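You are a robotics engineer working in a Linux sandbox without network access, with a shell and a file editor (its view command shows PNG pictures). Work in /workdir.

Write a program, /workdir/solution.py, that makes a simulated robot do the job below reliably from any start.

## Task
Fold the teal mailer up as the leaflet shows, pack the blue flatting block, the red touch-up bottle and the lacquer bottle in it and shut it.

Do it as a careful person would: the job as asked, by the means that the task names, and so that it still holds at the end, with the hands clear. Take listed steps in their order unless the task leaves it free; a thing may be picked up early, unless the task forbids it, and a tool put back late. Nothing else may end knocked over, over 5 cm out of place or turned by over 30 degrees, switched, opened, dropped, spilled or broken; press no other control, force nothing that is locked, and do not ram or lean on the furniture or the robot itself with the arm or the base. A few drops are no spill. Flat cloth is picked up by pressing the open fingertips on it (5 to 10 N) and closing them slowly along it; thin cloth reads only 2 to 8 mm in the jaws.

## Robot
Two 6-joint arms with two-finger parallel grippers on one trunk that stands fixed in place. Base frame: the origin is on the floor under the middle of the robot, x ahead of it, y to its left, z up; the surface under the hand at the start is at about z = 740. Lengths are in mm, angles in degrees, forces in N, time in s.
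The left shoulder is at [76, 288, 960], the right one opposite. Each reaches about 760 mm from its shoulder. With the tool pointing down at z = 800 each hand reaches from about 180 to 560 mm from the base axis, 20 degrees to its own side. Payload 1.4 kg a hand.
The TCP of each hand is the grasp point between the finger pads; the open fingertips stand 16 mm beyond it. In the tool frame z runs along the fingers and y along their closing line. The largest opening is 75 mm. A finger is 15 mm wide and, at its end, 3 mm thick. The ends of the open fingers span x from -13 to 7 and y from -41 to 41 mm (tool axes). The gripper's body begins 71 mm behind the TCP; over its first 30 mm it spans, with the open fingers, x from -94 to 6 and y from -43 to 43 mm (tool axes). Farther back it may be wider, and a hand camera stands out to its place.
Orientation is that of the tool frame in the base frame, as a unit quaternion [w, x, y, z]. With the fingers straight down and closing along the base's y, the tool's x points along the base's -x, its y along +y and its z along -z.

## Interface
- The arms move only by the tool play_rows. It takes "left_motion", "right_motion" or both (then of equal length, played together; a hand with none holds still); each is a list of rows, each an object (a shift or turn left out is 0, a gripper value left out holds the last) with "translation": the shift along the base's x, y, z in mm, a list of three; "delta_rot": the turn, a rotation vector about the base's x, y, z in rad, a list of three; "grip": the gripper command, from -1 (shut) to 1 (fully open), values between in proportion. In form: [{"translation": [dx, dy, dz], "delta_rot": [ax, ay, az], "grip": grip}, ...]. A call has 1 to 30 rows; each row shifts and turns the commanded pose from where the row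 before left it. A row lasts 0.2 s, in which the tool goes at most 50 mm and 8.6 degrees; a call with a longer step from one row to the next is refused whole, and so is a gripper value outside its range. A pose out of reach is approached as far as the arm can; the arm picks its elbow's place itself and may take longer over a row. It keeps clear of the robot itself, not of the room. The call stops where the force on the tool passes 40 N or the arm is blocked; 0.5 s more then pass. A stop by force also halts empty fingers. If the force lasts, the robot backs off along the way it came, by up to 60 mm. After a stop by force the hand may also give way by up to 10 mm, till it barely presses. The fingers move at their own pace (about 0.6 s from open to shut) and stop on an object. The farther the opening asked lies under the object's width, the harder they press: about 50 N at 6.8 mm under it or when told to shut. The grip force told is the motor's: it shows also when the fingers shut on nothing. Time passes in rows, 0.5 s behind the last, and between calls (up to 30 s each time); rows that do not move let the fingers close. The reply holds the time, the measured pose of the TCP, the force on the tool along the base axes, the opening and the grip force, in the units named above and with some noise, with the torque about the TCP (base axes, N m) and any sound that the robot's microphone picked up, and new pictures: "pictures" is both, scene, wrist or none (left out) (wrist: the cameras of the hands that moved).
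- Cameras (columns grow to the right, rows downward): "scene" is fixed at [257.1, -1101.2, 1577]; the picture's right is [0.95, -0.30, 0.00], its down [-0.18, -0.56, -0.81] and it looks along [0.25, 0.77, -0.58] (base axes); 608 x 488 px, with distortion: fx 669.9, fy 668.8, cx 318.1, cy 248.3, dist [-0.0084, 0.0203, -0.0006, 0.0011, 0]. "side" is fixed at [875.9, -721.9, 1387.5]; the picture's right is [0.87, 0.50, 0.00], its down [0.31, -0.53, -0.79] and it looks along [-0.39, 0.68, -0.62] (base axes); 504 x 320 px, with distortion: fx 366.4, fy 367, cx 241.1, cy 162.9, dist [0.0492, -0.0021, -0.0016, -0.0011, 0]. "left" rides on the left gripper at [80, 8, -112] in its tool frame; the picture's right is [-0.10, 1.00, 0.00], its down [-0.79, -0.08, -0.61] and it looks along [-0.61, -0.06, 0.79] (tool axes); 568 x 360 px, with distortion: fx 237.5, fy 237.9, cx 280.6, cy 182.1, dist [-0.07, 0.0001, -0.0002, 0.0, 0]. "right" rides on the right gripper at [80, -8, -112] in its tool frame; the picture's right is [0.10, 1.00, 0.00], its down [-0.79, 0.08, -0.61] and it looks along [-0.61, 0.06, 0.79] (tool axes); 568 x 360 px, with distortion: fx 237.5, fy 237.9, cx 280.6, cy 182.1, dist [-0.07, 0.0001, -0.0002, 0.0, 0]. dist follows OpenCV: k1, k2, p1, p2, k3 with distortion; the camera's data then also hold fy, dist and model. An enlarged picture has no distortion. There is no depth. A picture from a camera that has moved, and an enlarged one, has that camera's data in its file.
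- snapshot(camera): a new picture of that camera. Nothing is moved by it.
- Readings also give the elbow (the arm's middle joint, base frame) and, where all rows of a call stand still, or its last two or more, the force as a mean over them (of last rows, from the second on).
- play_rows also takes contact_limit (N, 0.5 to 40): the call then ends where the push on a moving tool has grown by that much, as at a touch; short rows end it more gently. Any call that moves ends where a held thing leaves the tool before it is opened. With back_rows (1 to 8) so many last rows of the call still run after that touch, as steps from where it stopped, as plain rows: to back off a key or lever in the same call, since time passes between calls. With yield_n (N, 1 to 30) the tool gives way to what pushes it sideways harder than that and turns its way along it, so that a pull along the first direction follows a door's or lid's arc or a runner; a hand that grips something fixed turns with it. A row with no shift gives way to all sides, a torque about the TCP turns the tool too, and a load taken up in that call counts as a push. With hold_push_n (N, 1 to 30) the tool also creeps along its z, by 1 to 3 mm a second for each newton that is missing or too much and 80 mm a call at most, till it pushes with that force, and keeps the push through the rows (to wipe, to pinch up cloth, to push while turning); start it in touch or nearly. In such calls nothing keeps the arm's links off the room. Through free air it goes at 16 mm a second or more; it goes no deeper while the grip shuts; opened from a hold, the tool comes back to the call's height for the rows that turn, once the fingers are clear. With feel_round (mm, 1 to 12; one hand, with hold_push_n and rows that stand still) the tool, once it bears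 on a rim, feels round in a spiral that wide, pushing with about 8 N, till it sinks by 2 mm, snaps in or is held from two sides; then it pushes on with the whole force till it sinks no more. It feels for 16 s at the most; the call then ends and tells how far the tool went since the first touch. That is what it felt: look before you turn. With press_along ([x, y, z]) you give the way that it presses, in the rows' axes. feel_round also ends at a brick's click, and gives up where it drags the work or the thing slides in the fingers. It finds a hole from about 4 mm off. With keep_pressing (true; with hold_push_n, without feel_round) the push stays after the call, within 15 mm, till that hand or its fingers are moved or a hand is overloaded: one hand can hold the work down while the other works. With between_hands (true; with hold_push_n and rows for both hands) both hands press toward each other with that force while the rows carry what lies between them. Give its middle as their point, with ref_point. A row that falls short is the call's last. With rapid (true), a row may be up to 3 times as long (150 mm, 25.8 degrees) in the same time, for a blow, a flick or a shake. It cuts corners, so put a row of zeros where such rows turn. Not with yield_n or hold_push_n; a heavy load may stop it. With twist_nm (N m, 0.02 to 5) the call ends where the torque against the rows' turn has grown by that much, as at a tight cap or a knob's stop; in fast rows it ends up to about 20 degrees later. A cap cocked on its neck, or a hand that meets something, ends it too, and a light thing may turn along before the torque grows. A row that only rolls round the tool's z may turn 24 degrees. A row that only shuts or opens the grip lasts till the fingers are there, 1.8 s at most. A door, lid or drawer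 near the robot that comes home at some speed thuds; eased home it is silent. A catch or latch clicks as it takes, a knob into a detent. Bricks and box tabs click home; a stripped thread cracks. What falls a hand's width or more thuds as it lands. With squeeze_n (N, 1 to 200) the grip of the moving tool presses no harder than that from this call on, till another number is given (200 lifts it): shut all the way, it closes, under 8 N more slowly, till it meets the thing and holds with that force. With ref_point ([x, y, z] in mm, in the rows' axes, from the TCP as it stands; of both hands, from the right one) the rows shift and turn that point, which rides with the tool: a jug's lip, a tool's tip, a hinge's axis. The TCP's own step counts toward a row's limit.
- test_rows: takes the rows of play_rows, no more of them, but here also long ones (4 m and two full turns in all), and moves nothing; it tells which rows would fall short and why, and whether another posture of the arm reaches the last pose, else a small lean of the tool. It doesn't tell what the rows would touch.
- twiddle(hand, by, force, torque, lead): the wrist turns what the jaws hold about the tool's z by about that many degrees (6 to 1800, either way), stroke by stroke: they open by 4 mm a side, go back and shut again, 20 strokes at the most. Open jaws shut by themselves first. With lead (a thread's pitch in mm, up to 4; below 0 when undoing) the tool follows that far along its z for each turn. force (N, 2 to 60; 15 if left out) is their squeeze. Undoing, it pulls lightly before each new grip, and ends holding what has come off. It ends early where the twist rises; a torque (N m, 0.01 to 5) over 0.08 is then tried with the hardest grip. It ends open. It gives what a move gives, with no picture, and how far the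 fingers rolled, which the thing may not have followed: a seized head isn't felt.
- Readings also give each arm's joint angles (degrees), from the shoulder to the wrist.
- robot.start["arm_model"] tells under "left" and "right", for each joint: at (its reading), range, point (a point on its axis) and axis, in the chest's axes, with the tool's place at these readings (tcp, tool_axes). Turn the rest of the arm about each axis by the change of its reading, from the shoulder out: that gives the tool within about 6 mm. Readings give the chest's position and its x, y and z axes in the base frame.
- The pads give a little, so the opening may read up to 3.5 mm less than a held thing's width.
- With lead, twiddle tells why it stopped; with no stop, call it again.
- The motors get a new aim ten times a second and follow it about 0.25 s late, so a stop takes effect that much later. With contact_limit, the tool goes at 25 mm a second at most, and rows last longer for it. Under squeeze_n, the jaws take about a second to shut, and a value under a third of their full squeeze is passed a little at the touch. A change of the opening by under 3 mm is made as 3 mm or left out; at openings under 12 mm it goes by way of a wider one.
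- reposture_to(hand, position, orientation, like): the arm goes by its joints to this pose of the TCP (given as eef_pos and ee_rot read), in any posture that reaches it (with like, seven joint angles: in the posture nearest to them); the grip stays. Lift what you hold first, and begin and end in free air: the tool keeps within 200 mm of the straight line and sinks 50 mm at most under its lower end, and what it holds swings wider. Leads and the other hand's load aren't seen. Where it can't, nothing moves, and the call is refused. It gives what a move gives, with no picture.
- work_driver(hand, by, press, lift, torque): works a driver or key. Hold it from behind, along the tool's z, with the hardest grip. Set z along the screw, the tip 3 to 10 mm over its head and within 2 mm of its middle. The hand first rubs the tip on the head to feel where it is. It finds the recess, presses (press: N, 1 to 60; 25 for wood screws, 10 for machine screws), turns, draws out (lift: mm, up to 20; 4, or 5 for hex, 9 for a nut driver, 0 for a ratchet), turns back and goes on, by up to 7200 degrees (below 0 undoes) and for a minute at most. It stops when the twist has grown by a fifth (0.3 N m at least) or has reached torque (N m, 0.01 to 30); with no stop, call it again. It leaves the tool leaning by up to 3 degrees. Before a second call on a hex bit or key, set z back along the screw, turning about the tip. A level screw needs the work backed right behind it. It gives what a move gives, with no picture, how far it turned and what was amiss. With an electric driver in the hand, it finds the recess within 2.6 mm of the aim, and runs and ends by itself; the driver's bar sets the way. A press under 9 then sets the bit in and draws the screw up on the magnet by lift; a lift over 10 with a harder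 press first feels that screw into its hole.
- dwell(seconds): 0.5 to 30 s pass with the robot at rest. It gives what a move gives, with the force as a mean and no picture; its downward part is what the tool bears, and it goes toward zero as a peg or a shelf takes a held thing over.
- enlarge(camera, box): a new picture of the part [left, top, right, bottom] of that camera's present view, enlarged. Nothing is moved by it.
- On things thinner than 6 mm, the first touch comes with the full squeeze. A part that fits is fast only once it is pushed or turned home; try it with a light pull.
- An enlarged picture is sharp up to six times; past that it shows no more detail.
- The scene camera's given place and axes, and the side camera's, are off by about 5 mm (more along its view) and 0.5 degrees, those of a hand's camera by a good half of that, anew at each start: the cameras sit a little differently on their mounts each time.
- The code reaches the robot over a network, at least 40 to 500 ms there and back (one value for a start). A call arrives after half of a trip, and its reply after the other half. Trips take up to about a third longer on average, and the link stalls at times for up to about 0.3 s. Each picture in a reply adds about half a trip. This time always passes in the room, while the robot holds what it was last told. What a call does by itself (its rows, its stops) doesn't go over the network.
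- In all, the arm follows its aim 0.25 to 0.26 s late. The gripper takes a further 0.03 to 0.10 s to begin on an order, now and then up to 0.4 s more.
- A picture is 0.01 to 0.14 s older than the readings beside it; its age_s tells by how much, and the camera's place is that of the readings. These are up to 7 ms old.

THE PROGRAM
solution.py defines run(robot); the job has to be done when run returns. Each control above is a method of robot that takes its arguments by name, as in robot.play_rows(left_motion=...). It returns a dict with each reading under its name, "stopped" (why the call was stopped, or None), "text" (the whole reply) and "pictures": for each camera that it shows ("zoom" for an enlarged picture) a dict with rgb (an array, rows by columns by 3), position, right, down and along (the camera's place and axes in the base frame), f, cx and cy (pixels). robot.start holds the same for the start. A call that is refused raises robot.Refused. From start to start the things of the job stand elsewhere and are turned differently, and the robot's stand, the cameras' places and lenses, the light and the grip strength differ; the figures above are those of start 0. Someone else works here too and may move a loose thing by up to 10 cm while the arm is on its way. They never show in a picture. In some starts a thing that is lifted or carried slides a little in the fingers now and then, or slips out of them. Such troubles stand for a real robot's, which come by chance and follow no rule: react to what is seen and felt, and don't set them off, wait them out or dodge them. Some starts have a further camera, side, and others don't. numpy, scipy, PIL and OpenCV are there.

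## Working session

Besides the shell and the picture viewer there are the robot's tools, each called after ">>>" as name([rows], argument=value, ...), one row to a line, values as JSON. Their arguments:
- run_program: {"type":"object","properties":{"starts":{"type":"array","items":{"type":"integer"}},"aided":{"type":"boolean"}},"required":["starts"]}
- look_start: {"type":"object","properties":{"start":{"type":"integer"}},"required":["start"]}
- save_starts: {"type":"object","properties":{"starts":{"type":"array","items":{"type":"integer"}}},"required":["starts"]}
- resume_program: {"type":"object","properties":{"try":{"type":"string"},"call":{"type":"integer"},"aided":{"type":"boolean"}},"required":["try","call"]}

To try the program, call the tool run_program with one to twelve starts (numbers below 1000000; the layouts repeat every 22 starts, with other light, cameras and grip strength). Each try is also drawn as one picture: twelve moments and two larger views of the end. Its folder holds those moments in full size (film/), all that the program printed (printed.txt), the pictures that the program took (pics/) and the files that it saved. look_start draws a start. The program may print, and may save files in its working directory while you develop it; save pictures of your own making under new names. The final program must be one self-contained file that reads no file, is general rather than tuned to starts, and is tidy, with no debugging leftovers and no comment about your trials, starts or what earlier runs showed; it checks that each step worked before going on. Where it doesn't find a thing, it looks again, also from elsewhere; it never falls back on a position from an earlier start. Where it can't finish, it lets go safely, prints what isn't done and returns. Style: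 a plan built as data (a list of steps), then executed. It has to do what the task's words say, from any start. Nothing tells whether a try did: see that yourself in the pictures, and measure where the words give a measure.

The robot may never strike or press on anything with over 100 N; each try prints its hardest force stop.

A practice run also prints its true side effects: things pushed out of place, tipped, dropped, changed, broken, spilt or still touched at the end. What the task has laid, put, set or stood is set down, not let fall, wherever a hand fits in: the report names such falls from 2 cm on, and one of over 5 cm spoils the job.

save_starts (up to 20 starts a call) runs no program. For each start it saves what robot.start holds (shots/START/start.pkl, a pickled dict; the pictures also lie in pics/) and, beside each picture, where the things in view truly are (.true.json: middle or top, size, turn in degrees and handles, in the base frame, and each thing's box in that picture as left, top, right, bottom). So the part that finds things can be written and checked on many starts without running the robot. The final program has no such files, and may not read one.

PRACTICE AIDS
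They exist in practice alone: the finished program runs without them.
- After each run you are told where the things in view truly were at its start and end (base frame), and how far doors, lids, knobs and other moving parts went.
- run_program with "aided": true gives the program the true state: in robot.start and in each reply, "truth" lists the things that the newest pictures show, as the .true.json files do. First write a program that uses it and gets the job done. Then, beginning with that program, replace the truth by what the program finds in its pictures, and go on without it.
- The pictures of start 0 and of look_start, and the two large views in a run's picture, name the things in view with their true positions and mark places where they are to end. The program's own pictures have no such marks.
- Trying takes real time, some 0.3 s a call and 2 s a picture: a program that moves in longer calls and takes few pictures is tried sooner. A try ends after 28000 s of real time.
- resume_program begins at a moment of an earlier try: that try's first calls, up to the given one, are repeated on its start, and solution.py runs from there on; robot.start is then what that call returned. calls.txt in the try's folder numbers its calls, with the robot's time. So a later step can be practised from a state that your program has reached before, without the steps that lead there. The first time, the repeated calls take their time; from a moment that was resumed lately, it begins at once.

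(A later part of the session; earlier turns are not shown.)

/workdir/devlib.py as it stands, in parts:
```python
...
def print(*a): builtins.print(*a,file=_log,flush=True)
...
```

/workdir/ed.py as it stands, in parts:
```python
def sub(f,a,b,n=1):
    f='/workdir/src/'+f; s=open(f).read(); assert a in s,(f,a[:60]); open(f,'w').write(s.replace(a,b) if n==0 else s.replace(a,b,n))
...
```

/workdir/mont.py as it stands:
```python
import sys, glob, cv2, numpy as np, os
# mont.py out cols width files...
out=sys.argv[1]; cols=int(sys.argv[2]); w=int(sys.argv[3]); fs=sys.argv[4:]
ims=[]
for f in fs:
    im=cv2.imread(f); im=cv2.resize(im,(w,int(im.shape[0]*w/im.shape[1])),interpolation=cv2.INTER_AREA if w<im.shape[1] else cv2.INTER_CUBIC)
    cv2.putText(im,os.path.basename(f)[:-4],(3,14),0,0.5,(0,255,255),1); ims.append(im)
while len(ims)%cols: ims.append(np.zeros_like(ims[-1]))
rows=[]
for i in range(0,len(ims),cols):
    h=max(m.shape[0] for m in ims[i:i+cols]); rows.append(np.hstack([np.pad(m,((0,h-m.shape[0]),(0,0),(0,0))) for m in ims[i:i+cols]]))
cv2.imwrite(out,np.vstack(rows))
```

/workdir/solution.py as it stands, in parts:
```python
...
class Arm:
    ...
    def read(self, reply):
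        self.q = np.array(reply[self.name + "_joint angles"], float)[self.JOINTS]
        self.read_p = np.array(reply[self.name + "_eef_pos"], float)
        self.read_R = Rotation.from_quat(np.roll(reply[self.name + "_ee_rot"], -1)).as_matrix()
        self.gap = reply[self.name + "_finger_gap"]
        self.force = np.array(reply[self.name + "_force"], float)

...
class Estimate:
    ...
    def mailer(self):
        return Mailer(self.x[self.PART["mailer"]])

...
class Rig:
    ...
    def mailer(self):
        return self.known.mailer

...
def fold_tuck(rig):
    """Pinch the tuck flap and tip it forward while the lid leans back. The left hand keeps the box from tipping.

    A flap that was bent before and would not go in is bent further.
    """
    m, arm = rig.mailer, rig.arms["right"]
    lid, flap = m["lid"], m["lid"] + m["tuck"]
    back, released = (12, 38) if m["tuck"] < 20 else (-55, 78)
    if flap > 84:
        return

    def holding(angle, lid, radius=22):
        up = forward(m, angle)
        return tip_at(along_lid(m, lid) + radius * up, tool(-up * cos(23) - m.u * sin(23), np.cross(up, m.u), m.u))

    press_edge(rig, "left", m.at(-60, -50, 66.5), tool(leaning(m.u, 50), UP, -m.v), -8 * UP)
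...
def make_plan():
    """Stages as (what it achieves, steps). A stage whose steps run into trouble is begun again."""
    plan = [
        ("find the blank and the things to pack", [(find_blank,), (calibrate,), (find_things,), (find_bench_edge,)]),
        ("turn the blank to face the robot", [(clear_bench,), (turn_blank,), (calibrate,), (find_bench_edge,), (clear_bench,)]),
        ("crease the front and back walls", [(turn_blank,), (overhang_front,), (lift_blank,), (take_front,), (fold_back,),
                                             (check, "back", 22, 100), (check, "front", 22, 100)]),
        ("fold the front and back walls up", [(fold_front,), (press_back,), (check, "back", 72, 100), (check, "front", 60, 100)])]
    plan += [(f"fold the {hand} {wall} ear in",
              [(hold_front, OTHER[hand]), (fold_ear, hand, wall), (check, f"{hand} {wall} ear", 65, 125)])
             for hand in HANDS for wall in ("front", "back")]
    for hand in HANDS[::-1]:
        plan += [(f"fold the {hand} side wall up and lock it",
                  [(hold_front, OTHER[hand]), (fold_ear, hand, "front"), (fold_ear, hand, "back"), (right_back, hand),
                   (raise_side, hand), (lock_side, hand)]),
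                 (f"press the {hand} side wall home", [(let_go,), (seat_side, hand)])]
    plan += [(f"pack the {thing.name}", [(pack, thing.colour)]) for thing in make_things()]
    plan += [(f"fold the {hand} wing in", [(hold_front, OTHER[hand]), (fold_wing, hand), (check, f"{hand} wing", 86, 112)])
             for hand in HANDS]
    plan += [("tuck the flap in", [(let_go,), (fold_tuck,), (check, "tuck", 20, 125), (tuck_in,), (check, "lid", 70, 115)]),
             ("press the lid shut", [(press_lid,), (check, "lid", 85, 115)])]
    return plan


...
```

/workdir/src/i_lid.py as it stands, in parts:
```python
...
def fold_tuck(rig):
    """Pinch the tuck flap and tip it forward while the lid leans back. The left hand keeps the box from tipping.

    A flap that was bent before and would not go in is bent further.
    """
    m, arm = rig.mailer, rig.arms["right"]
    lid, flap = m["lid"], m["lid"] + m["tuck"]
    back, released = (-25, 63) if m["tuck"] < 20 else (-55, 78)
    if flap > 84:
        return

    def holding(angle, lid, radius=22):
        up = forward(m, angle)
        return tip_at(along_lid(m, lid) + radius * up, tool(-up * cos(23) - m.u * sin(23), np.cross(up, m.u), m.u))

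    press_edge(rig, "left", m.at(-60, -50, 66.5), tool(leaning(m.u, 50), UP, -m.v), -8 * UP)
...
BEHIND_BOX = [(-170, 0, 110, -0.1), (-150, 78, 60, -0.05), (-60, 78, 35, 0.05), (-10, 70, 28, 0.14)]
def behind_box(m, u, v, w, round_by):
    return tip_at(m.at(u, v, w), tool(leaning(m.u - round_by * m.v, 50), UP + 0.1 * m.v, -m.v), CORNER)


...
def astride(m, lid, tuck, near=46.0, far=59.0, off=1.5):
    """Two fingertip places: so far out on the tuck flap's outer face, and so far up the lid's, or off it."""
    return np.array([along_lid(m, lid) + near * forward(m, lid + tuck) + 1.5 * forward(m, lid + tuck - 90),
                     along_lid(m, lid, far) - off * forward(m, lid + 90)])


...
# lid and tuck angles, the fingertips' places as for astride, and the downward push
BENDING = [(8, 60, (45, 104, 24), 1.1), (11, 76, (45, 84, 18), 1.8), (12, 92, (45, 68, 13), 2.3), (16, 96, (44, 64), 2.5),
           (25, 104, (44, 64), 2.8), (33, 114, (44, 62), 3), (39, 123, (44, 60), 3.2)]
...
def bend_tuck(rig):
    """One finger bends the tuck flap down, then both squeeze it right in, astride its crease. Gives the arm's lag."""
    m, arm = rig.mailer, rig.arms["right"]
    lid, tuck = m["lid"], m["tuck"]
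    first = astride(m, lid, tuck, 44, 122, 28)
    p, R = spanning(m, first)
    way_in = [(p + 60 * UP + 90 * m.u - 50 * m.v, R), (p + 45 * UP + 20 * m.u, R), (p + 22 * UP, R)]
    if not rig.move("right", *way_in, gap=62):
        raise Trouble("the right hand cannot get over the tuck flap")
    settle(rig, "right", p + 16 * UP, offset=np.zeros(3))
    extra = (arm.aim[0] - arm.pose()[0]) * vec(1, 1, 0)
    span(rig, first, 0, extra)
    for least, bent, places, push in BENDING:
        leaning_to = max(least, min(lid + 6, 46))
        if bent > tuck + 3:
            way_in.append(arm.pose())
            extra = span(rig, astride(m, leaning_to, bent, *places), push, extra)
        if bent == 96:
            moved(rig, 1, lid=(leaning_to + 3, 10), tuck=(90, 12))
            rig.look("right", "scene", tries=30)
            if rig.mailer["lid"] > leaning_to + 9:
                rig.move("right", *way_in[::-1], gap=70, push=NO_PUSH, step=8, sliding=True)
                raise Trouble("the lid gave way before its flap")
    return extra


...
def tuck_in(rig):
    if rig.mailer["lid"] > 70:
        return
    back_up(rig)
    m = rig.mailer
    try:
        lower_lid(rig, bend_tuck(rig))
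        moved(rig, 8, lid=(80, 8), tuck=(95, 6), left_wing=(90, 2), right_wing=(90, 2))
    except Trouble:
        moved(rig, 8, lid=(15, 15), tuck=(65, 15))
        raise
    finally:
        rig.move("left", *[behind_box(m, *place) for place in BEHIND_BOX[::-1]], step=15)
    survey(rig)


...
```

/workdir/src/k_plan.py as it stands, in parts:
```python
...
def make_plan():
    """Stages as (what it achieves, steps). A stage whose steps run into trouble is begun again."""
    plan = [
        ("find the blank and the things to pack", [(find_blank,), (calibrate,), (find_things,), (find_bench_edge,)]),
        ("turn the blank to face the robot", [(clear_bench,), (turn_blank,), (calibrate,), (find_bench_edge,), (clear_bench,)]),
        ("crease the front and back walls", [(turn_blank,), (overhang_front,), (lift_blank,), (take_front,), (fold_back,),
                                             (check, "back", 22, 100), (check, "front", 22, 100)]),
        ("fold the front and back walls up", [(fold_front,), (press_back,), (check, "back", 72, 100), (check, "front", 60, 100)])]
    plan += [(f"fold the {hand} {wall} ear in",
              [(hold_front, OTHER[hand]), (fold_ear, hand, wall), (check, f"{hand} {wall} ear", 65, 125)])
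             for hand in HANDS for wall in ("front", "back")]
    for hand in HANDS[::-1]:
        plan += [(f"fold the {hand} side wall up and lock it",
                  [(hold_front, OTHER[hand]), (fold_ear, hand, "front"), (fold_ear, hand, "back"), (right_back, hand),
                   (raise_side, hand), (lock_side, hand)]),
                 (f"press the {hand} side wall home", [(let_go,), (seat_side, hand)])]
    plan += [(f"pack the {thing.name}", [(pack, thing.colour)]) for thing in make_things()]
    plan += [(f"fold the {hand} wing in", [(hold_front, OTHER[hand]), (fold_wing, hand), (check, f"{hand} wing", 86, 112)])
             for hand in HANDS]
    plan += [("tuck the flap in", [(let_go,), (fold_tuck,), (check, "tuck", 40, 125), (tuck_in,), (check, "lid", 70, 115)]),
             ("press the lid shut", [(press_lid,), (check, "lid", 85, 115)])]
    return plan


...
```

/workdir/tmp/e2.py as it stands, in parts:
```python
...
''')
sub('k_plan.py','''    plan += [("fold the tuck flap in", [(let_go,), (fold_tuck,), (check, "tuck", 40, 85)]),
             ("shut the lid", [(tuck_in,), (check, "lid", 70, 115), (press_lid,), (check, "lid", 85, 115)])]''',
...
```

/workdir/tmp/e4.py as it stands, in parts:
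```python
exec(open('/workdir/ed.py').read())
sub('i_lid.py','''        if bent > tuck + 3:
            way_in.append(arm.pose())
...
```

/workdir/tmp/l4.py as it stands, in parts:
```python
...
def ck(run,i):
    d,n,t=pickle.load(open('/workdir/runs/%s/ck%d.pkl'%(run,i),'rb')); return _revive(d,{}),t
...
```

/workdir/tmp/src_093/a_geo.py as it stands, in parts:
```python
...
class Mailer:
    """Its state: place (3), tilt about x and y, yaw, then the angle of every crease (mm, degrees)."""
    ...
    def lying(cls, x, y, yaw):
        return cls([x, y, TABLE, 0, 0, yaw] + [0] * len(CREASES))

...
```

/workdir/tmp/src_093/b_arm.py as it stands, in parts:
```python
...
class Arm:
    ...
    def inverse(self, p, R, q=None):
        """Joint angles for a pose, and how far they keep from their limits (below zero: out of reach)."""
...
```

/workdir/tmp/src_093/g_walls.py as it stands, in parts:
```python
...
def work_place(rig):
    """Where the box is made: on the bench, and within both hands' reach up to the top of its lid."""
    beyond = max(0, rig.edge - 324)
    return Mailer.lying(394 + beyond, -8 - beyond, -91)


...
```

```bash
cd /workdir && grep -E "^(69[5-9]|70[0-9]|783|784|785) " runs/098_start45/trace.txt | cut -c1-200; python mont.py m.jpg 4 420 runs/098_start45/v{702,704,706}_scene.jpg runs/098_start45/v708_right.jpg runs/098_start45/v{783,785,787}_scene.jpg runs/098_start45/v789_right.jpg
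```

```text
695 shift l tip[-10 66 26] aim[-12 70 28] g0 F[0 1 0] | r tip[115 -77 205] aim[116 -76 202] g30 F[0 0 0]
696 shift l tip[-11 56 26] aim[-12 58 28] g0 F[-1 4 -2] | r tip[115 -77 205] aim[116 -76 202] g30 F[0 0 0]
697 _dev_look l tip[-11 56 26] aim[-12 58 28] g0 F[-1 4 -2] | r tip[115 -77 205] aim[116 -76 202] g30 F[0 0 0]
698 _dev_look l tip[-11 56 26] aim[-12 58 28] g0 F[-1 4 -2] | r tip[115 -77 205] aim[116 -76 202] g30 F[0 0 0]
699 bend_tuck l tip[-14 53 26] aim[-15 55 28] g0 F[ 1 0 -1] | r tip[ -1 35 212] aim[ -1 36 206] g62 F[0 1 0]
700 shift l tip[-14 53 26] aim[-15 55 28] g0 F[ 0 0 -1] | r tip[ -1 36 200] aim[ -1 38 194] g62 F[0 0 0]
701 bend_tuck l tip[-14 53 26] aim[-15 55 28] g0 F[-1 1 0] | r tip[ -1 37 189] aim[ -1 38 184] g72 F[0 0 1]
702 span l tip[-14 53 26] aim[-15 55 28] g0 F[-1 1 0] | r tip[ -1 37 189] aim[ -1 38 184] g72 F[0 0 1]
703 bend_tuck l tip[-14 53 26] aim[-15 55 28] g0 F[0 1 0] | r tip[ 2 17 140] aim[ -1 19 147] g62 F[0 3 1]
704 span l tip[-14 53 26] aim[-15 55 28] g0 F[0 1 0] | r tip[ 2 17 140] aim[ -1 19 147] g62 F[0 3 1]
705 bend_tuck l tip[-14 53 26] aim[-15 55 28] g0 F[ 0 1 -1] | r tip[ 3 13 136] aim[ -2 10 143] g57 F[1 1 1]
706 span l tip[-14 53 26] aim[-15 55 28] g0 F[ 0 1 -1] | r tip[ 3 13 136] aim[ -2 10 143] g57 F[1 1 1]
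707 _dev_look l tip[-14 53 26] aim[-15 55 28] g0 F[ 0 1 -1] | r tip[ 3 13 136] aim[ -2 10 143] g57 F[1 1 1]
708 _dev_look l tip[-14 53 26] aim[-15 55 28] g0 F[ 0 1 -1] | r tip[ 3 13 136] aim[ -2 10 143] g57 F[1 1 1]
709 bend_tuck l tip[-15 82 26] aim[-15 84 28] g0 F[ 0 0 -2] | r tip[ -3 28 132] aim[ -9 27 136] g57 F[1 1 2]
783 span l tip[-10 55 28] aim[-9 55 31] g0 F[0 1 0] | r tip[ -1 38 187] aim[ -1 38 185] g72 F[ 1 -1 1]
784 bend_tuck l tip[-10 55 29] aim[-9 55 31] g0 F[0 1 0] | r tip[ 3 15 140] aim[ -1 19 147] g65 F[ 1 -1 1]
785 span l tip[-10 55 29] aim[-9 55 31] g0 F[0 1 0] | r tip[ 3 15 140] aim[ -1 19 147] g65 F[ 1 -1 1]
```

View /workdir/m.jpg

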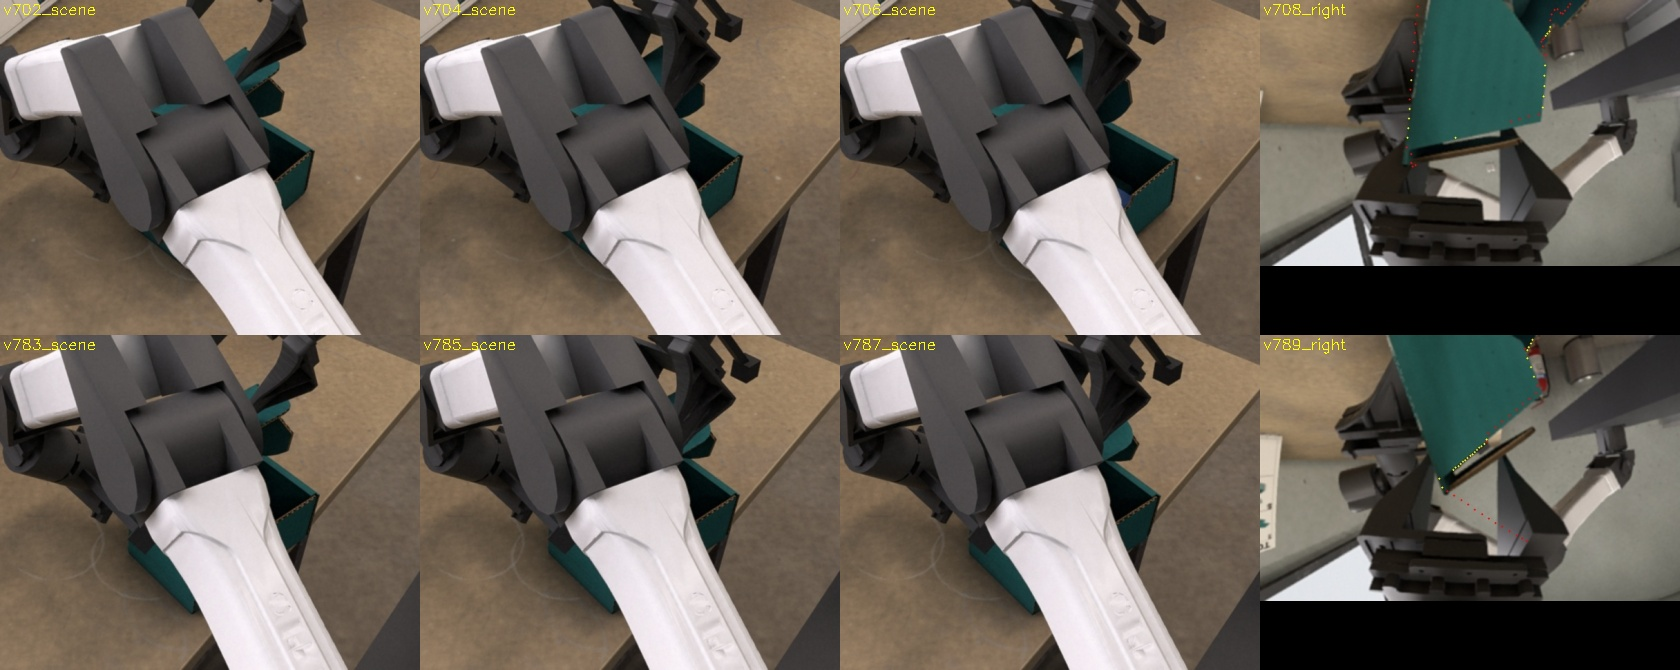

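```bash
cd /workdir && cat > tmp/e5.py <<'EOF'
exec(open('/workdir/ed.py').read())
sub('i_lid.py','[(8, 60, (45, 104, 24), 1.1), (11, 76, (45, 84, 18), 1.8), (12, 92, (45, 68, 13), 2.3), (16, 96, (44, 64), 2.5),','[(6, 60, (45, 104, 28), 1.1), (8, 76, (45, 84, 24), 1.8), (10, 92, (45, 68, 21), 2.3), (15, 96, (44, 64), 2.5),')
sub('i_lid.py','leaning_to = max(least, min(lid + 6, 46))','leaning_to = max(least, min(lid + 4, 46))')
sub('i_lid.py','if rig.mailer["lid"] > leaning_to + 9:','if rig.mailer["lid"] > leaning_to + 10:')
sub('i_lid.py','first = astride(m, lid, tuck, 44, 122, 28)','first = astride(m, lid, tuck, 43, 122, 28)')
EOF
python tmp/e5.py; ./mk.sh None 093 17 >/dev/null; python - <<'EOF'
s=open('/workdir/solution.py').read()
s=s.replace('back, released = (-25, 63) if','back, released = (12, 38) if').replace('(check, "tuck", 40, 125)','(check, "tuck", 20, 125)')
open('/workdir/solution.py','w').write(s)
EOF
```

```text
(no output)
```

>>> resume_program(try="093_start45", call=602, aided=true)

```text
start 45: the program ran to its end; ended at 1317 s after 146 calls; force stops 0; side effects: none; picture: runs/099_start45/film.png
truly, at the start (base frame, mm): teal mailer middle [477.0, 5.0, 741.0], turned -141.0 degrees; blue flatting block middle [521.0, -408.0, 750.0], turned 161.0 degrees; teal mailer inside top [480.0, 2.0, 743.0], turned -141.0 degrees; red touch-up bottle middle [383.0, 147.0, 760.0], turned 161.0 degrees; lacquer bottle middle [496.0, 266.0, 760.0], turned -123.0 degrees; teal mailer right inner wall middle [331.0, -115.0, 741.0], turned to -0.0 degrees (shut 90.0, open 0.0); teal mailer right wall top middle [358.0, -93.0, 741.0], turned to -0.0 degrees (shut 90.0, open 0.0); teal mailer right back ear middle [448.0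, -123.0, 741.0], turned to 0.0 degrees (shut 90.0, open 0.0); teal mailer right outer wall middle [386.0, -70.0, 741.0], turned to -0.0 degrees (shut 90.0, open 0.0); teal mailer right front ear middle [346.0, 1.0, 741.0], turned to -0.0 degrees (shut 90.0, open 0.0); teal mailer front wall middle [426.0, 68.0, 741.0], turned to 0.0 degrees (shut 90.0, open 0.0); teal mailer right lid wing middle [503.0, -182.0, 741.0], turned to 0.0 degrees (shut 90.0, open 0.0); teal mailer left front ear middle [507.0, 133.0, 741.0], turned to -0.0 degrees (shut 90.0, open 0.0); teal mailer back wall middle [529.0, -58.0, 741.0], turned to -0.0 degrees (shut 90.0, open 0.0); teal mailer lid middle [580.0, -120.0, 741.0], turned to -0.0 degrees (shut 90.0, open 0.0); teal mailer left outer wall middle [569.0, 80.0, 741.0], turned to -0.0 degrees (shut 90.0, open 0.0)
truly, at the end (base frame, mm): teal mailer middle [385.0, 5.0, 741.0], turned -98.0 degrees; blue flatting block middle [376.0, -26.0, 753.0], turned 171.0 degrees; red touch-up bottle middle [409.0, 41.0, 763.0], turned -178.0 degrees; lacquer bottle middle [375.0, 39.0, 763.0], turned -130.0 degrees; teal mailer right wall top middle [374.0, -77.0, 806.0], turned to 92.4 degrees (shut 90.0, open 0.0); teal mailer left wall top middle [396.0, 87.0, 807.0], turned to 90.1 degrees (shut 90.0, open 0.0); teal mailer right outer wall middle [374.0, -81.0, 774.0], turned to 89.6 degrees (shut 90.0, open 0.0); teal mailer right inner wall middle [375.0, -74.0, 775.0], turned to 87.0 degrees (shut 90.0, open 0.0); teal mailer right lid wing middle [377.0, -69.0, 781.0], turned to 91.3 degrees (shut 90.0, open 0.0); teal mailer left outer wall middle [397.0, 90.0, 774.0], turned to 89.6 degrees (shut 90.0, open 0.0); teal mailer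 left lid wing middle [397.0, 79.0, 781.0], turned to 89.1 degrees (shut 90.0, open 0.0); teal mailer left inner wall middle [396.0, 83.0, 775.0], turned to 89.3 degrees (shut 90.0, open 0.0); teal mailer front wall middle [336.0, 11.0, 774.0], turned to 89.2 degrees (shut 90.0, open 0.0); teal mailer tuck flap middle [339.0, 11.0, 775.0], turned to 89.0 degrees (shut 90.0, open 0.0); teal mailer lid middle [385.0, 5.0, 805.0], turned to 90.7 degrees (shut 90.0, open 0.0); teal mailer back wall middle [433.0, -2.0, 774.0], turned to 91.1 degrees (shut 90.0, open 0.0)
truly, parts that move: teal mailer right inner wall turns from 90 (shut) to 0 (open) degrees: -0 at the start, -0 to 87 on the way, 87 at the end; teal mailer right wall top turns from 90 (shut) to 0 (open) degrees: -0 at the start, -0 to 93.1 on the way, 92.4 at the end; teal mailer right back ear turns from 90 (shut) to 0 (open) degrees: 0 at the start, 0 to 0 on the way, 0 at the end; teal mailer right outer wall turns from 90 (shut) to 0 (open) degrees: -0 at the start, -0 to 89.6 on the way, 89.6 at the end; teal mailer right front ear turns from 90 (shut) to 0 (open) degrees: -0 at the start, -0 to -0 on the way, -0 at the end; teal mailer front wall turns from 90 (shut) to 0 (open) degrees: 0 at the start, 0 to 90.5 on the way, 89.2 at the end; teal mailer right lid wing turns from 90 (shut) to 0 (open) degrees: 0 at the start, 0 to 91.6 on the way, 91.3 at the end; teal mailer left front ear turns from 90 (shut) to 0 (open) degrees: -0 at the start, -0 to 89.4 on the way, 89.4 at the end
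Could not tuck the flap in: the lid gave way before its flap
```

```bash
cd /workdir && ./lg 099_start45 | sed -E 's/ 740\. -?0\. -?0\.//' | tail -n +13
```

```text
lag [-0. 0.1 -2. ] peek 641 [408, 1, 741] y-92.0 lid=3 tuck=34
lag [-0.5 -2.5 -0.9] peek 643 [408, 1, 741] y-92.0 lid=12 tuck=47
lag [ 0.5 -1.4 -3.7] peek 645 [408, 1, 742] y-92.0 lid=17 tuck=48
lag [ 0.6 1. -1.9] peek 647 [408, 1, 741] y-92.0 lid=28 tuck=48
lag [-1.2 1.2 1.3] peek 649 [408, 1, 741] y-92.0 lid=38 tuck=41
 look 651 [0.38 0.25] [408.4 -1.9 -93.6] lid=34 tuck=87 | true [408, 1, 741] y-92.0 lid=38 tuck=41
 FAILED 653 [tuck_in bend_tuck] Trouble('the lid gave way before its flap') 
 look 665 [0.84 0.86 0.51] [407.1 -2.2 -93. ] lid=22 tuck=40 | true [408, 1, 741] y-92.0 lid=20 tuck=39
 -- let_go [] 665
 -- fold_tuck [] 665
 [-61.8 -46.5 64.2]
 pinch 2.1
 [ -3.2 103.4 132.1] [-0.9 -2. 4. ]
 peek 678 [413, 0, 741] y-95.0 lid=-43 tuck=132
 look 689 [0.70 0.78 0.60] [413.1 -2.9 -95.2] lid=2 tuck=77 | true [413, 0, 741] y-95.0 tuck=75
 -- tuck_in [] 689
 [-10.8 50.4 22.9]
 look 696 [0.80 0.32] [415.1 -4.2 -96.9] lid=2 tuck=77 | true [413, 0, 741] y-95.0
lag [ 0.4 0.3 -6.1] peek 700 [413, 0, 741] y-95.0 tuck=75
lag [-2.3 4.3 3.5] peek 702 [413, 0, 741] y-95.0 lid=4 tuck=100
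lag [-1. -4. -0.9] peek 704 [413, 0, 741] y-95.0 lid=8 tuck=104
 look 706 [0.44 0.23] [414.5 -4.4 -96.6] lid=9 tuck=108 | true [413, 0, 741] y-95.0 lid=8 tuck=104
lag [-0.5 0.8 4.6] peek 708 [407, 1, 741] y-96.0 lid=17 tuck=119
lag [-1.6 3.1 1.5] peek 710 [403, 1, 741] y-96.0 lid=23 tuck=127
lag [-0.7 0.1 -0.3] peek 712 [399, 2, 741] y-97.0 lid=21 tuck=139
 look 714 [0.09 0.23] [398.7 -1.3 -96.1] lid=23 tuck=128 | true [399, 2, 741] y-97.0 lid=21 tuck=139
lag [ 0.2 -2.3 -1.9] peek 716 [398, 2, 741] y-97.0 lid=33 tuck=139
lag [ 0.6 -1.4 -1.7] peek 718 [399, 2, 741] y-96.0 lid=50 tuck=139
 look 720 [0.56 0.04] [395.4 0.8 -97.3] lid=51 tuck=128 | true [399, 2, 741] y-96.0 lid=50 tuck=139
lag [-0.1 -5.6 -1.2] peek 722 [390, 5, 741] y-97.0 lid=60 tuck=124
lag [ 0.5 -4.4 -1. ] peek 724 [386, 5, 741] y-98.0 lid=70 tuck=105
lag [ 2.7 1. -2.3] peek 726 [386, 5, 741] y-98.0 lid=81 tuck=98
 look 733 [0.63 0.57 0.54] [385. 2.7 -97.9] lid=74 tuck=102 | true [386, 5, 741] y-98.0 lid=70 tuck=105
 == step 18 press the lid shut call 733
 -- press_lid [] 733
 [ 0.7 -31.7 64.6] [ 0.6 1.1 11.4]
 peek 740 [385, 5, 741] y-98.0 lid=92 tuck=88
 look 747 [0.69 0.63 0.53] [384.7 2.1 -97.7] lid=93 tuck=90 | true [385, 5, 741] y-98.0 lid=91 tuck=89
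 == end 19 call 748
```

```bash
cd /workdir && cat > tmp/e6.py <<'EOF'
exec(open('/workdir/ed.py').read())
sub('i_lid.py','(-25, 63) if','(-20, 60) if')
sub('i_lid.py','''    if rig.mailer["lid"] > 70:
        return
    back_up''','''    if rig.mailer["lid"] > 64:
        return
    back_up''')
sub('k_plan.py','(tuck_in,), (check, "lid", 70, 115)]','(tuck_in,), (check, "lid", 64, 115)]')
EOF
python tmp/e6.py; for s in 43 44 49; do echo "== $s"; grep -n -i -B3 -A3 "force on\|passed 40\|stopped in row.*force\|# [0-9]* stopped" runs/093_start$s/log.txt | grep -v "left the tool" | grep -i -B3 -A2 "force" | ./sq 220 | head -12; done
```

```text
== 43
34-spot blue right 0.83 [ 589.5 -320.9 750. ] -2.0 True T[592, -318, 750] y-2.0 t0
35--- turn_blank [] 86
36-stroke right [-190. 69. 0.] [536.8 -85.1 740. ] [613.8 -25.2 740. ] [508. 140.7 137.6]
37:# 91 stopped in row 9 (right hand): the force on the tool passed its limit at 40 N (the readings are from after the stop); the commanded pose is now the measured one
38-look 96 [0.76 0.93 0.48] [503.8 119.3 127.1] | true [512.0, 116.0, 742.0] y127.0 t0
39-stroke left [190. -69. 0.] [444.3 312.5 740. ] [310.5 133. 740. ] [476.5 27.6 162.6]
== 44
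224-! moved 619 red tou [422.0 17.0 763.0] [410.0 19.0 763.0] 0
225-! moved 619 lacquer [391.0 11.0 763.0] [379.0 12.0 763.0] 0
226-# 620 left hand out of reach, approached as far as the arm can: row 3 (row 3: the arm can't take that pose from this posture; short by 6.0 mm and 0.0 degrees)
227:# 620 stopped in row 3 (left hand): the force on the tool passed its limit at 40 N (the readings are from after the stop); the commanded pose is now the measured one
228:# 621 stopped in row 1 (left hand): the arm was blocked (hand on something outside); the commanded pose is now the measured one
229-[-13.7 53.6 35. ]
== 49
58-overhang 31.9 [422.8 1.7 -90.5]
59--- lift_blank [] 169
60-seesaw 745.6 [321. 43.6 740.3] 341.0 [ 0.3 -0.1 3.5]
61:# 184 stopped in row 5 (right hand): the force on the tool passed its limit at 40 N (the readings are from after the stop); the commanded pose is now the measured one
62-pinch 2.1
63-look 193 [0.62 0.63] [415.9 3.8 758.1 0.9 13.3 -93.6] front=2 back=9 lid=5 RO=4 RT=10 RI=11 | true [422.0, -2.0, 759.0] y-94.0 t14 RI=15 RO=2 RT=9
```

```bash
cd /workdir && sed -n 218,236p runs/093_start44/log.txt | ./sq 200; grep -E "^(61[6-9]|62[0-4]) " runs/093_start44/trace.txt | cut -c1-75; for s in 49 57 39; do echo $s; grep -E "back_up|settle|shift" runs/093_start$s/trace.txt | awk -v n=$(grep -m1 "tuck_in" runs/093_start$s/log.txt | awk '{print $NF}') '$1>n && $1<n+7' | cut -c1-75; done; grep -E "^(18[0-8]) " runs/093_start49/trace.txt | cut -c1-170; grep -h "hardest" runs/093_*/printed.txt | head
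```

```text
== step 18 shut the lid call 617
-- tuck_in [] 617
! moved 618 blue fl [416.0 -45.0 753.0] [393.0 -48.0 753.0] 0
! moved 618 red tou [444.0 18.0 763.0] [422.0 17.0 763.0] 0
! moved 618 lacquer [412.0 12.0 763.0] [391.0 11.0 763.0] 0
! moved 619 blue fl [393.0 -48.0 753.0] [384.0 -47.0 753.0] 0
! moved 619 red tou [422.0 17.0 763.0] [410.0 19.0 763.0] 0
! moved 619 lacquer [391.0 11.0 763.0] [379.0 12.0 763.0] 0
# 620 left hand out of reach, approached as far as the arm can: row 3 (row 3: the arm can't take that pose from this posture; short by 6.0 mm and 0.0 degrees)
# 620 stopped in row 3 (left hand): the force on the tool passed its limit at 40 N (the readings are from after the stop); the commanded pose is now the measured one
# 621 stopped in row 1 (left hand): the arm was blocked (hand on something outside); the commanded pose is now the measured one
[-13.7 53.6 35. ]
look 624 [0.82 0.86] [375.6 -11.7 -95.1] tuck=47 LW=94 RW=88 | true [387.0, -18.0, 741.0] y-96.0 t0 LW=93 RW=90 tuck=46
lag [ 1.5 -0.6 -5.2] [-0.8 0.5 0. ] 59.3 59.2
peek 628 [387.0, -18.0, 741.0] y-96.0 t0 LW=93 RW=90 tuck=47
lag [ 0.1 -3.9 -0.2] [-0.8 0.5 0. ] 65.0 63.9
peek 630 [387.0, -18.0, 741.0] y-96.0 t0 LW=93 lid=9 RW=90 tuck=57
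lag [ 0.5 1.1 -2.6] [-0.7 -1.8 -0.1] 65.0 65.5
peek 632 [387.0, -18.0, 741.0] y-96.0 t0 LW=93 lid=12 RW=90 tuck=71
616 _dev_look l tip[-145 -170 211] aim[-144 -171 214] g36 F[0 1 1] | r tip[
617 _dev_look l tip[-145 -170 211] aim[-144 -171 214] g36 F[0 1 1] | r tip[
618 back_up l tip[-9 79 42] aim[-10 75 28] g0 F[-1 -2 6] | r tip[121 -64 20
619 shift l tip[-9 49 30] aim[-11 63 13] g0 F[-2 0 6] | r tip[121 -64 203] 
620 shift l tip[-11 64 25] aim[-11 82 10] g0 F[-1 -4 3] | r tip[121 -63 202
621 shift l tip[-12 72 36] aim[-10 67 27] g0 F[1 3 0] | r tip[121 -64 203] 
622 shift l tip[-13 59 35] aim[-12 60 36] g0 F[0 4 0] | r tip[121 -64 203] 
623 _dev_look l tip[-13 59 35] aim[-12 60 36] g0 F[0 4 0] | r tip[121 -64 2
624 _dev_look l tip[-13 59 35] aim[-12 60 36] g0 F[0 4 0] | r tip[121 -64 2
49
601 back_up l tip[-16 82 40] aim[-10 75 28] g0 F[ 0 -2 0] | r tip[114 -77 2
602 shift l tip[-17 57 18] aim[-10 67 28] g0 F[-1 3 3] | r tip[114 -77 200]
603 shift l tip[-2 74 33] aim[-3 77 38] g0 F[-2 -4 -1] | r tip[114 -77 200]
604 shift l tip[-11 58 19] aim[-11 71 32] g0 F[1 5 0] | r tip[114 -77 200] 
605 shift l tip[-11 49 17] aim[-11 59 32] g0 F[1 4 0] | r tip[114 -77 201] 
57
583 back_up l tip[-23 83 37] aim[-10 75 28] g0 F[0 1 0] | r tip[118 -68 204
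584 shift l tip[-17 51 20] aim[-11 69 29] g0 F[-4 1 3] | r tip[118 -68 204]
585 shift l tip[-1 79 35] aim[-5 84 36] g0 F[-1 -1 1] | r tip[118 -68 204] 
586 shift l tip[-10 51 12] aim[-10 67 28] g0 F[ 2 4 -1] | r tip[118 -68 203
587 shift l tip[-11 47 17] aim[-10 55 28] g0 F[ 1 3 -2] | r tip[118 -68 203
39
622 back_up l tip[-12 74 31] aim[-10 75 28] g0 F[ 0 -2 2] | r tip[107 -79 2
623 shift l tip[-10 66 22] aim[-7 68 24] g0 F[ 1 1 -1] | r tip[107 -79 201]
624 shift l tip[-9 67 26] aim[-7 69 30] g0 F[1 0 0] | r tip[107 -79 201] ai
625 shift l tip[-8 56 29] aim[-7 57 30] g0 F[ 1 2 -1] | r tip[107 -79 201] 
180 lift_blank l tip[ -41 -102 1] aim[ -42 -104 -10] g0 F[0 0 4] | r tip[229 12 31] aim[226 12 26] g44 F[1 1 2]
181 shift l tip[ -41 -102 1] aim[ -42 -104 -10] g0 F[1 0 3] | r tip[227 13 30] aim[223 12 22] g44 F[3 1 2]
182 shift l tip[ -41 -102 0] aim[ -42 -104 -10] g0 F[ 0 -1 4] | r tip[226 14 30] aim[221 11 18] g44 F[3 0 4]
183 shift l tip[ -41 -102 0] aim[ -42 -104 -10] g0 F[ 1 -1 4] | r tip[226 14 30] aim[220 10 15] g44 F[4 0 5]
184 lift_blank l tip[ -42 -102 4] aim[ -42 -104 -10] g0 F[0 1 2] | r tip[198 17 31] aim[185 12 26] g44 F[-1 -2 0]
185 lift_blank l tip[ -42 -102 4] aim[ -42 -102 4] g0 F[ 0 -1 4] | r tip[193 17 30] aim[194 12 11] g2 F[2 1 4]
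186 shift l tip[ -43 -103 9] aim[ -42 -102 18] g0 F[1 0 0] | r tip[193 17 30] aim[194 12 11] g2 F[1 0 4]
187 shift l tip[ -43 -101 121] aim[ -42 -102 128] g0 F[0 0 0] | r tip[193 16 30] aim[194 12 11] g2 F[1 1 3]
188 lift_blank l tip[-328 -135 199] aim[-327 -135 204] g0 F[ 0 -2 0] | r tip[193 16 30] aim[194 12 11] g2 F[1 0 4]
```

```bash
cd /workdir && cat tmp/l4.py; cat > tmp/b1.py <<'EOF'
exec(open('/workdir/tmp/l4.py').read())
import glob
for s in (39,44,49,57,45):
    rig,t=ck('093_start%d'%s,18); m=rig.mailer; arm=rig.arms['left']
    print(s, m.state[[0,1,5]].round(0), 'err', arm.error[:6].round(1))
    for pl in BEHIND_BOX+[(-10,58,28,0.14)]:
        q,mg=arm.inverse(*behind_box(m,*pl)); print('   ',pl,q.round(0),round(mg))
print(arm.limits.T)
EOF
python tmp/b1.py 2>&1 | tail -32
```

```text
import pickle,glob,os
src=''.join(open(f).read() for f in sorted(glob.glob('/workdir/src/[a-k]_*.py'))); exec(src)
z=open('/workdir/src/z_dev.py').read(); exec(z[z.index('def _revive'):z.index('def run(')])
np.set_printoptions(precision=1,suppress=True,linewidth=200)
def note(*a): pass
def ck(run,i):
    d,n,t=pickle.load(open('/workdir/runs/%s/ck%d.pkl'%(run,i),'rb')); return _revive(d,{}),t
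if __name__=='__main__':
  for r in sorted(glob.glob('/workdir/runs/092_*')):
    r=os.path.basename(r); rig,t=ck(r,14); m=rig.mailer
    tm=t['teal mailer']; M=Mailer.lying(*tm['centre'][:2],tm['yaw'])
    print(r,[m.local(x.p)[:2] for x in rig.things[:2]],'true',[M.local(vec(*t[x.name]['centre']))[:2] for x in rig.things[:2]],free_slot(rig,rig.things[2]))
39 [402.  -4. -90.] err [ 0.  -0.9  0.9 -3.  -0.5  0.5]
    (-170, 0, 110, -0.1) [ -2.  33. 106.  36.  40.  14.] 38
    (-150, 78, 60, -0.05) [ 1. 55. 79. 41. 40. 14.] 38
    (-60, 78, 35, 0.05) [12. 62. 72. 35. 41. 22.] 39
    (-10, 70, 28, 0.14) [18. 67. 63. 38. 41. 24.] 39
    (-10, 58, 28, 0.14) [19. 64. 69. 34. 41. 24.] 39
44 [412.  -8. -99.] err [-1.6  0.2  0.1  5.2 -0.8 -1.8]
    (-170, 0, 110, -0.1) [-0. 47. 82. 56. 40.  2.] 32
    (-150, 78, 60, -0.05) [ 4. 74. 41. 68. 40.  4.] 20
    (-60, 78, 35, 0.05) [14. 80. 34. 64. 40. 11.] 24
    (-10, 70, 28, 0.14) [20. 97.  2. 78. 40. 12.] -90
    (-10, 58, 28, 0.14) [20. 80. 35. 61. 40. 12.] 27
49 [430. -14. -94.] err [-1.5  0.7 -0.7  4.2  0.2 -1.8]
    (-170, 0, 110, -0.1) [-0. 43. 88. 47. 40. 10.] 38
    (-150, 78, 60, -0.05) [ 3. 69. 51. 58. 40. 10.] 30
    (-60, 78, 35, 0.05) [13. 77. 39. 56. 40. 17.] 32
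    (-10, 70, 28, 0.14) [19. 92. 12. 68. 40. 18.] -90
    (-10, 58, 28, 0.14) [19. 80. 36. 56. 41. 19.] 32
57 [417. -12. -99.] err [-2.2  0.9 -0.5  3.8 -1.8  0.8]
    (-170, 0, 110, -0.1) [ 0. 47. 80. 56. 40.  3.] 32
    (-150, 78, 60, -0.05) [ 4. 76. 37. 70. 40.  4.] 18
    (-60, 78, 35, 0.05) [14. 84. 26. 67. 40. 11.] 21
    (-10, 70, 28, 0.14) [20. 79. 37. 59. 40. 13.] -90
    (-10, 58, 28, 0.14) [20. 84. 28. 64. 40. 13.] 24
45 [410.  -2. -92.] err [ 0.8 -0.1  0.1 -0.5  0.3  1. ]
    (-170, 0, 110, -0.1) [-2. 37. 99. 42. 40. 10.] 38
    (-150, 78, 60, -0.05) [ 1. 59. 70. 48. 40. 11.] 38
    (-60, 78, 35, 0.05) [12. 66. 63. 42. 41. 19.] 39
    (-10, 70, 28, 0.14) [18. 71. 53. 45. 41. 20.] 39
    (-10, 58, 28, 0.14) [18. 68. 61. 41. 41. 21.] 39
[[-148.  -88.    2.  -88.    2. -118.]
 [ 173.  118.  175.   88.  178.  118.]]
```

```bash
cd /workdir && cat > tmp/b2.py <<'EOF'
exec(open('/workdir/tmp/l4.py').read().split("if __name__")[0])
for r in sorted(glob.glob('/workdir/runs/093_*')):
    r=os.path.basename(r); out=[]
    for i in (12,15,16,17,18):
        rig,t=ck(r,i); m=rig.mailer; p=work_place(rig); out.append('%4.0f%4.0f%4.0f'%(m['x']-p['x'],m['y']-p['y'],m['yaw']+91))
    print(r[4:],round(rig.edge),round(p['x']),' |'.join(out), rig.arms['left'].base[:2].round(), [round(rig.arms['left'].inverse(*behind_box(Mailer.lying(p['x']+d,p['y'],-91),*BEHIND_BOX[-1]))[0][2]) for d in (0,10,20)])
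EOF
python tmp/b2.py
```

```text
start39 209 394    6  -2  -1 |  17  -6   0 |  20  -6   0 |   5   4   0 |   8   4   1 [ 60. 300.] [64, 59, 52]
start40 199 394   18   5  -5 |  35   6  -8 |   3  -1  -0 |   7   2  -1 |  10   2   0 [ 60. 300.] [64, 59, 53]
start42 240 394    9  -5  -6 |  17  -7  -8 |  21  -8  -7 |  11  -0  -0 |  14  -1   1 [ 60. 300.] [64, 59, 52]
start43 290 394   11  -1  -6 |  28   1  -6 |   6  -2  -0 |   6   1  -1 |   8   0  -1 [ 60. 300.] [64, 59, 53]
start44 285 394    3  -3  -3 |  13  -4  -7 |  16  -2  -6 |  17  -1  -8 |  18   0  -8 [ 60. 300.] [64, 59, 52]
start45 296 394   -2   4  -3 |  13   6  -3 |  13   6  -2 |  13   7  -2 |  16   6  -1 [ 60. 300.] [64, 59, 52]
start46 247 394   -7  -8  -8 |   9 -12 -10 |   3   2   0 |   4   6   0 |   6   6   0 [ 60. 300.] [64, 59, 52]
start48 250 394   11   1  -6 |  27  -3  -8 |   8  -0  -1 |  10   4  -0 |  12   4  -0 [ 60. 300.] [64, 59, 53]
start49 341 411    5   1  -0 |  17   5  -2 |  19   6  -2 |  16   8  -3 |  19  11  -3 [ 60. 300.] [52, 45, 35]
start52 233 394   -1  -4  -5 |  10  -3  -7 |  11  -4  -7 |  14  -2  -8 |  16  -1  -8 [ 60. 300.] [64, 59, 52]
start55 241 394    4   5  -9 |  12   7 -12 |   1   0   0 |  -1   2  -1 |   3   3  -0 [ 60. 300.] [64, 59, 53]
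start57 243 394    4   1  -7 |  19  -5  -8 |  20  -5  -8 |  21  -3  -8 |  23  -4  -8 [ 60. 300.] [64, 59, 53]
```

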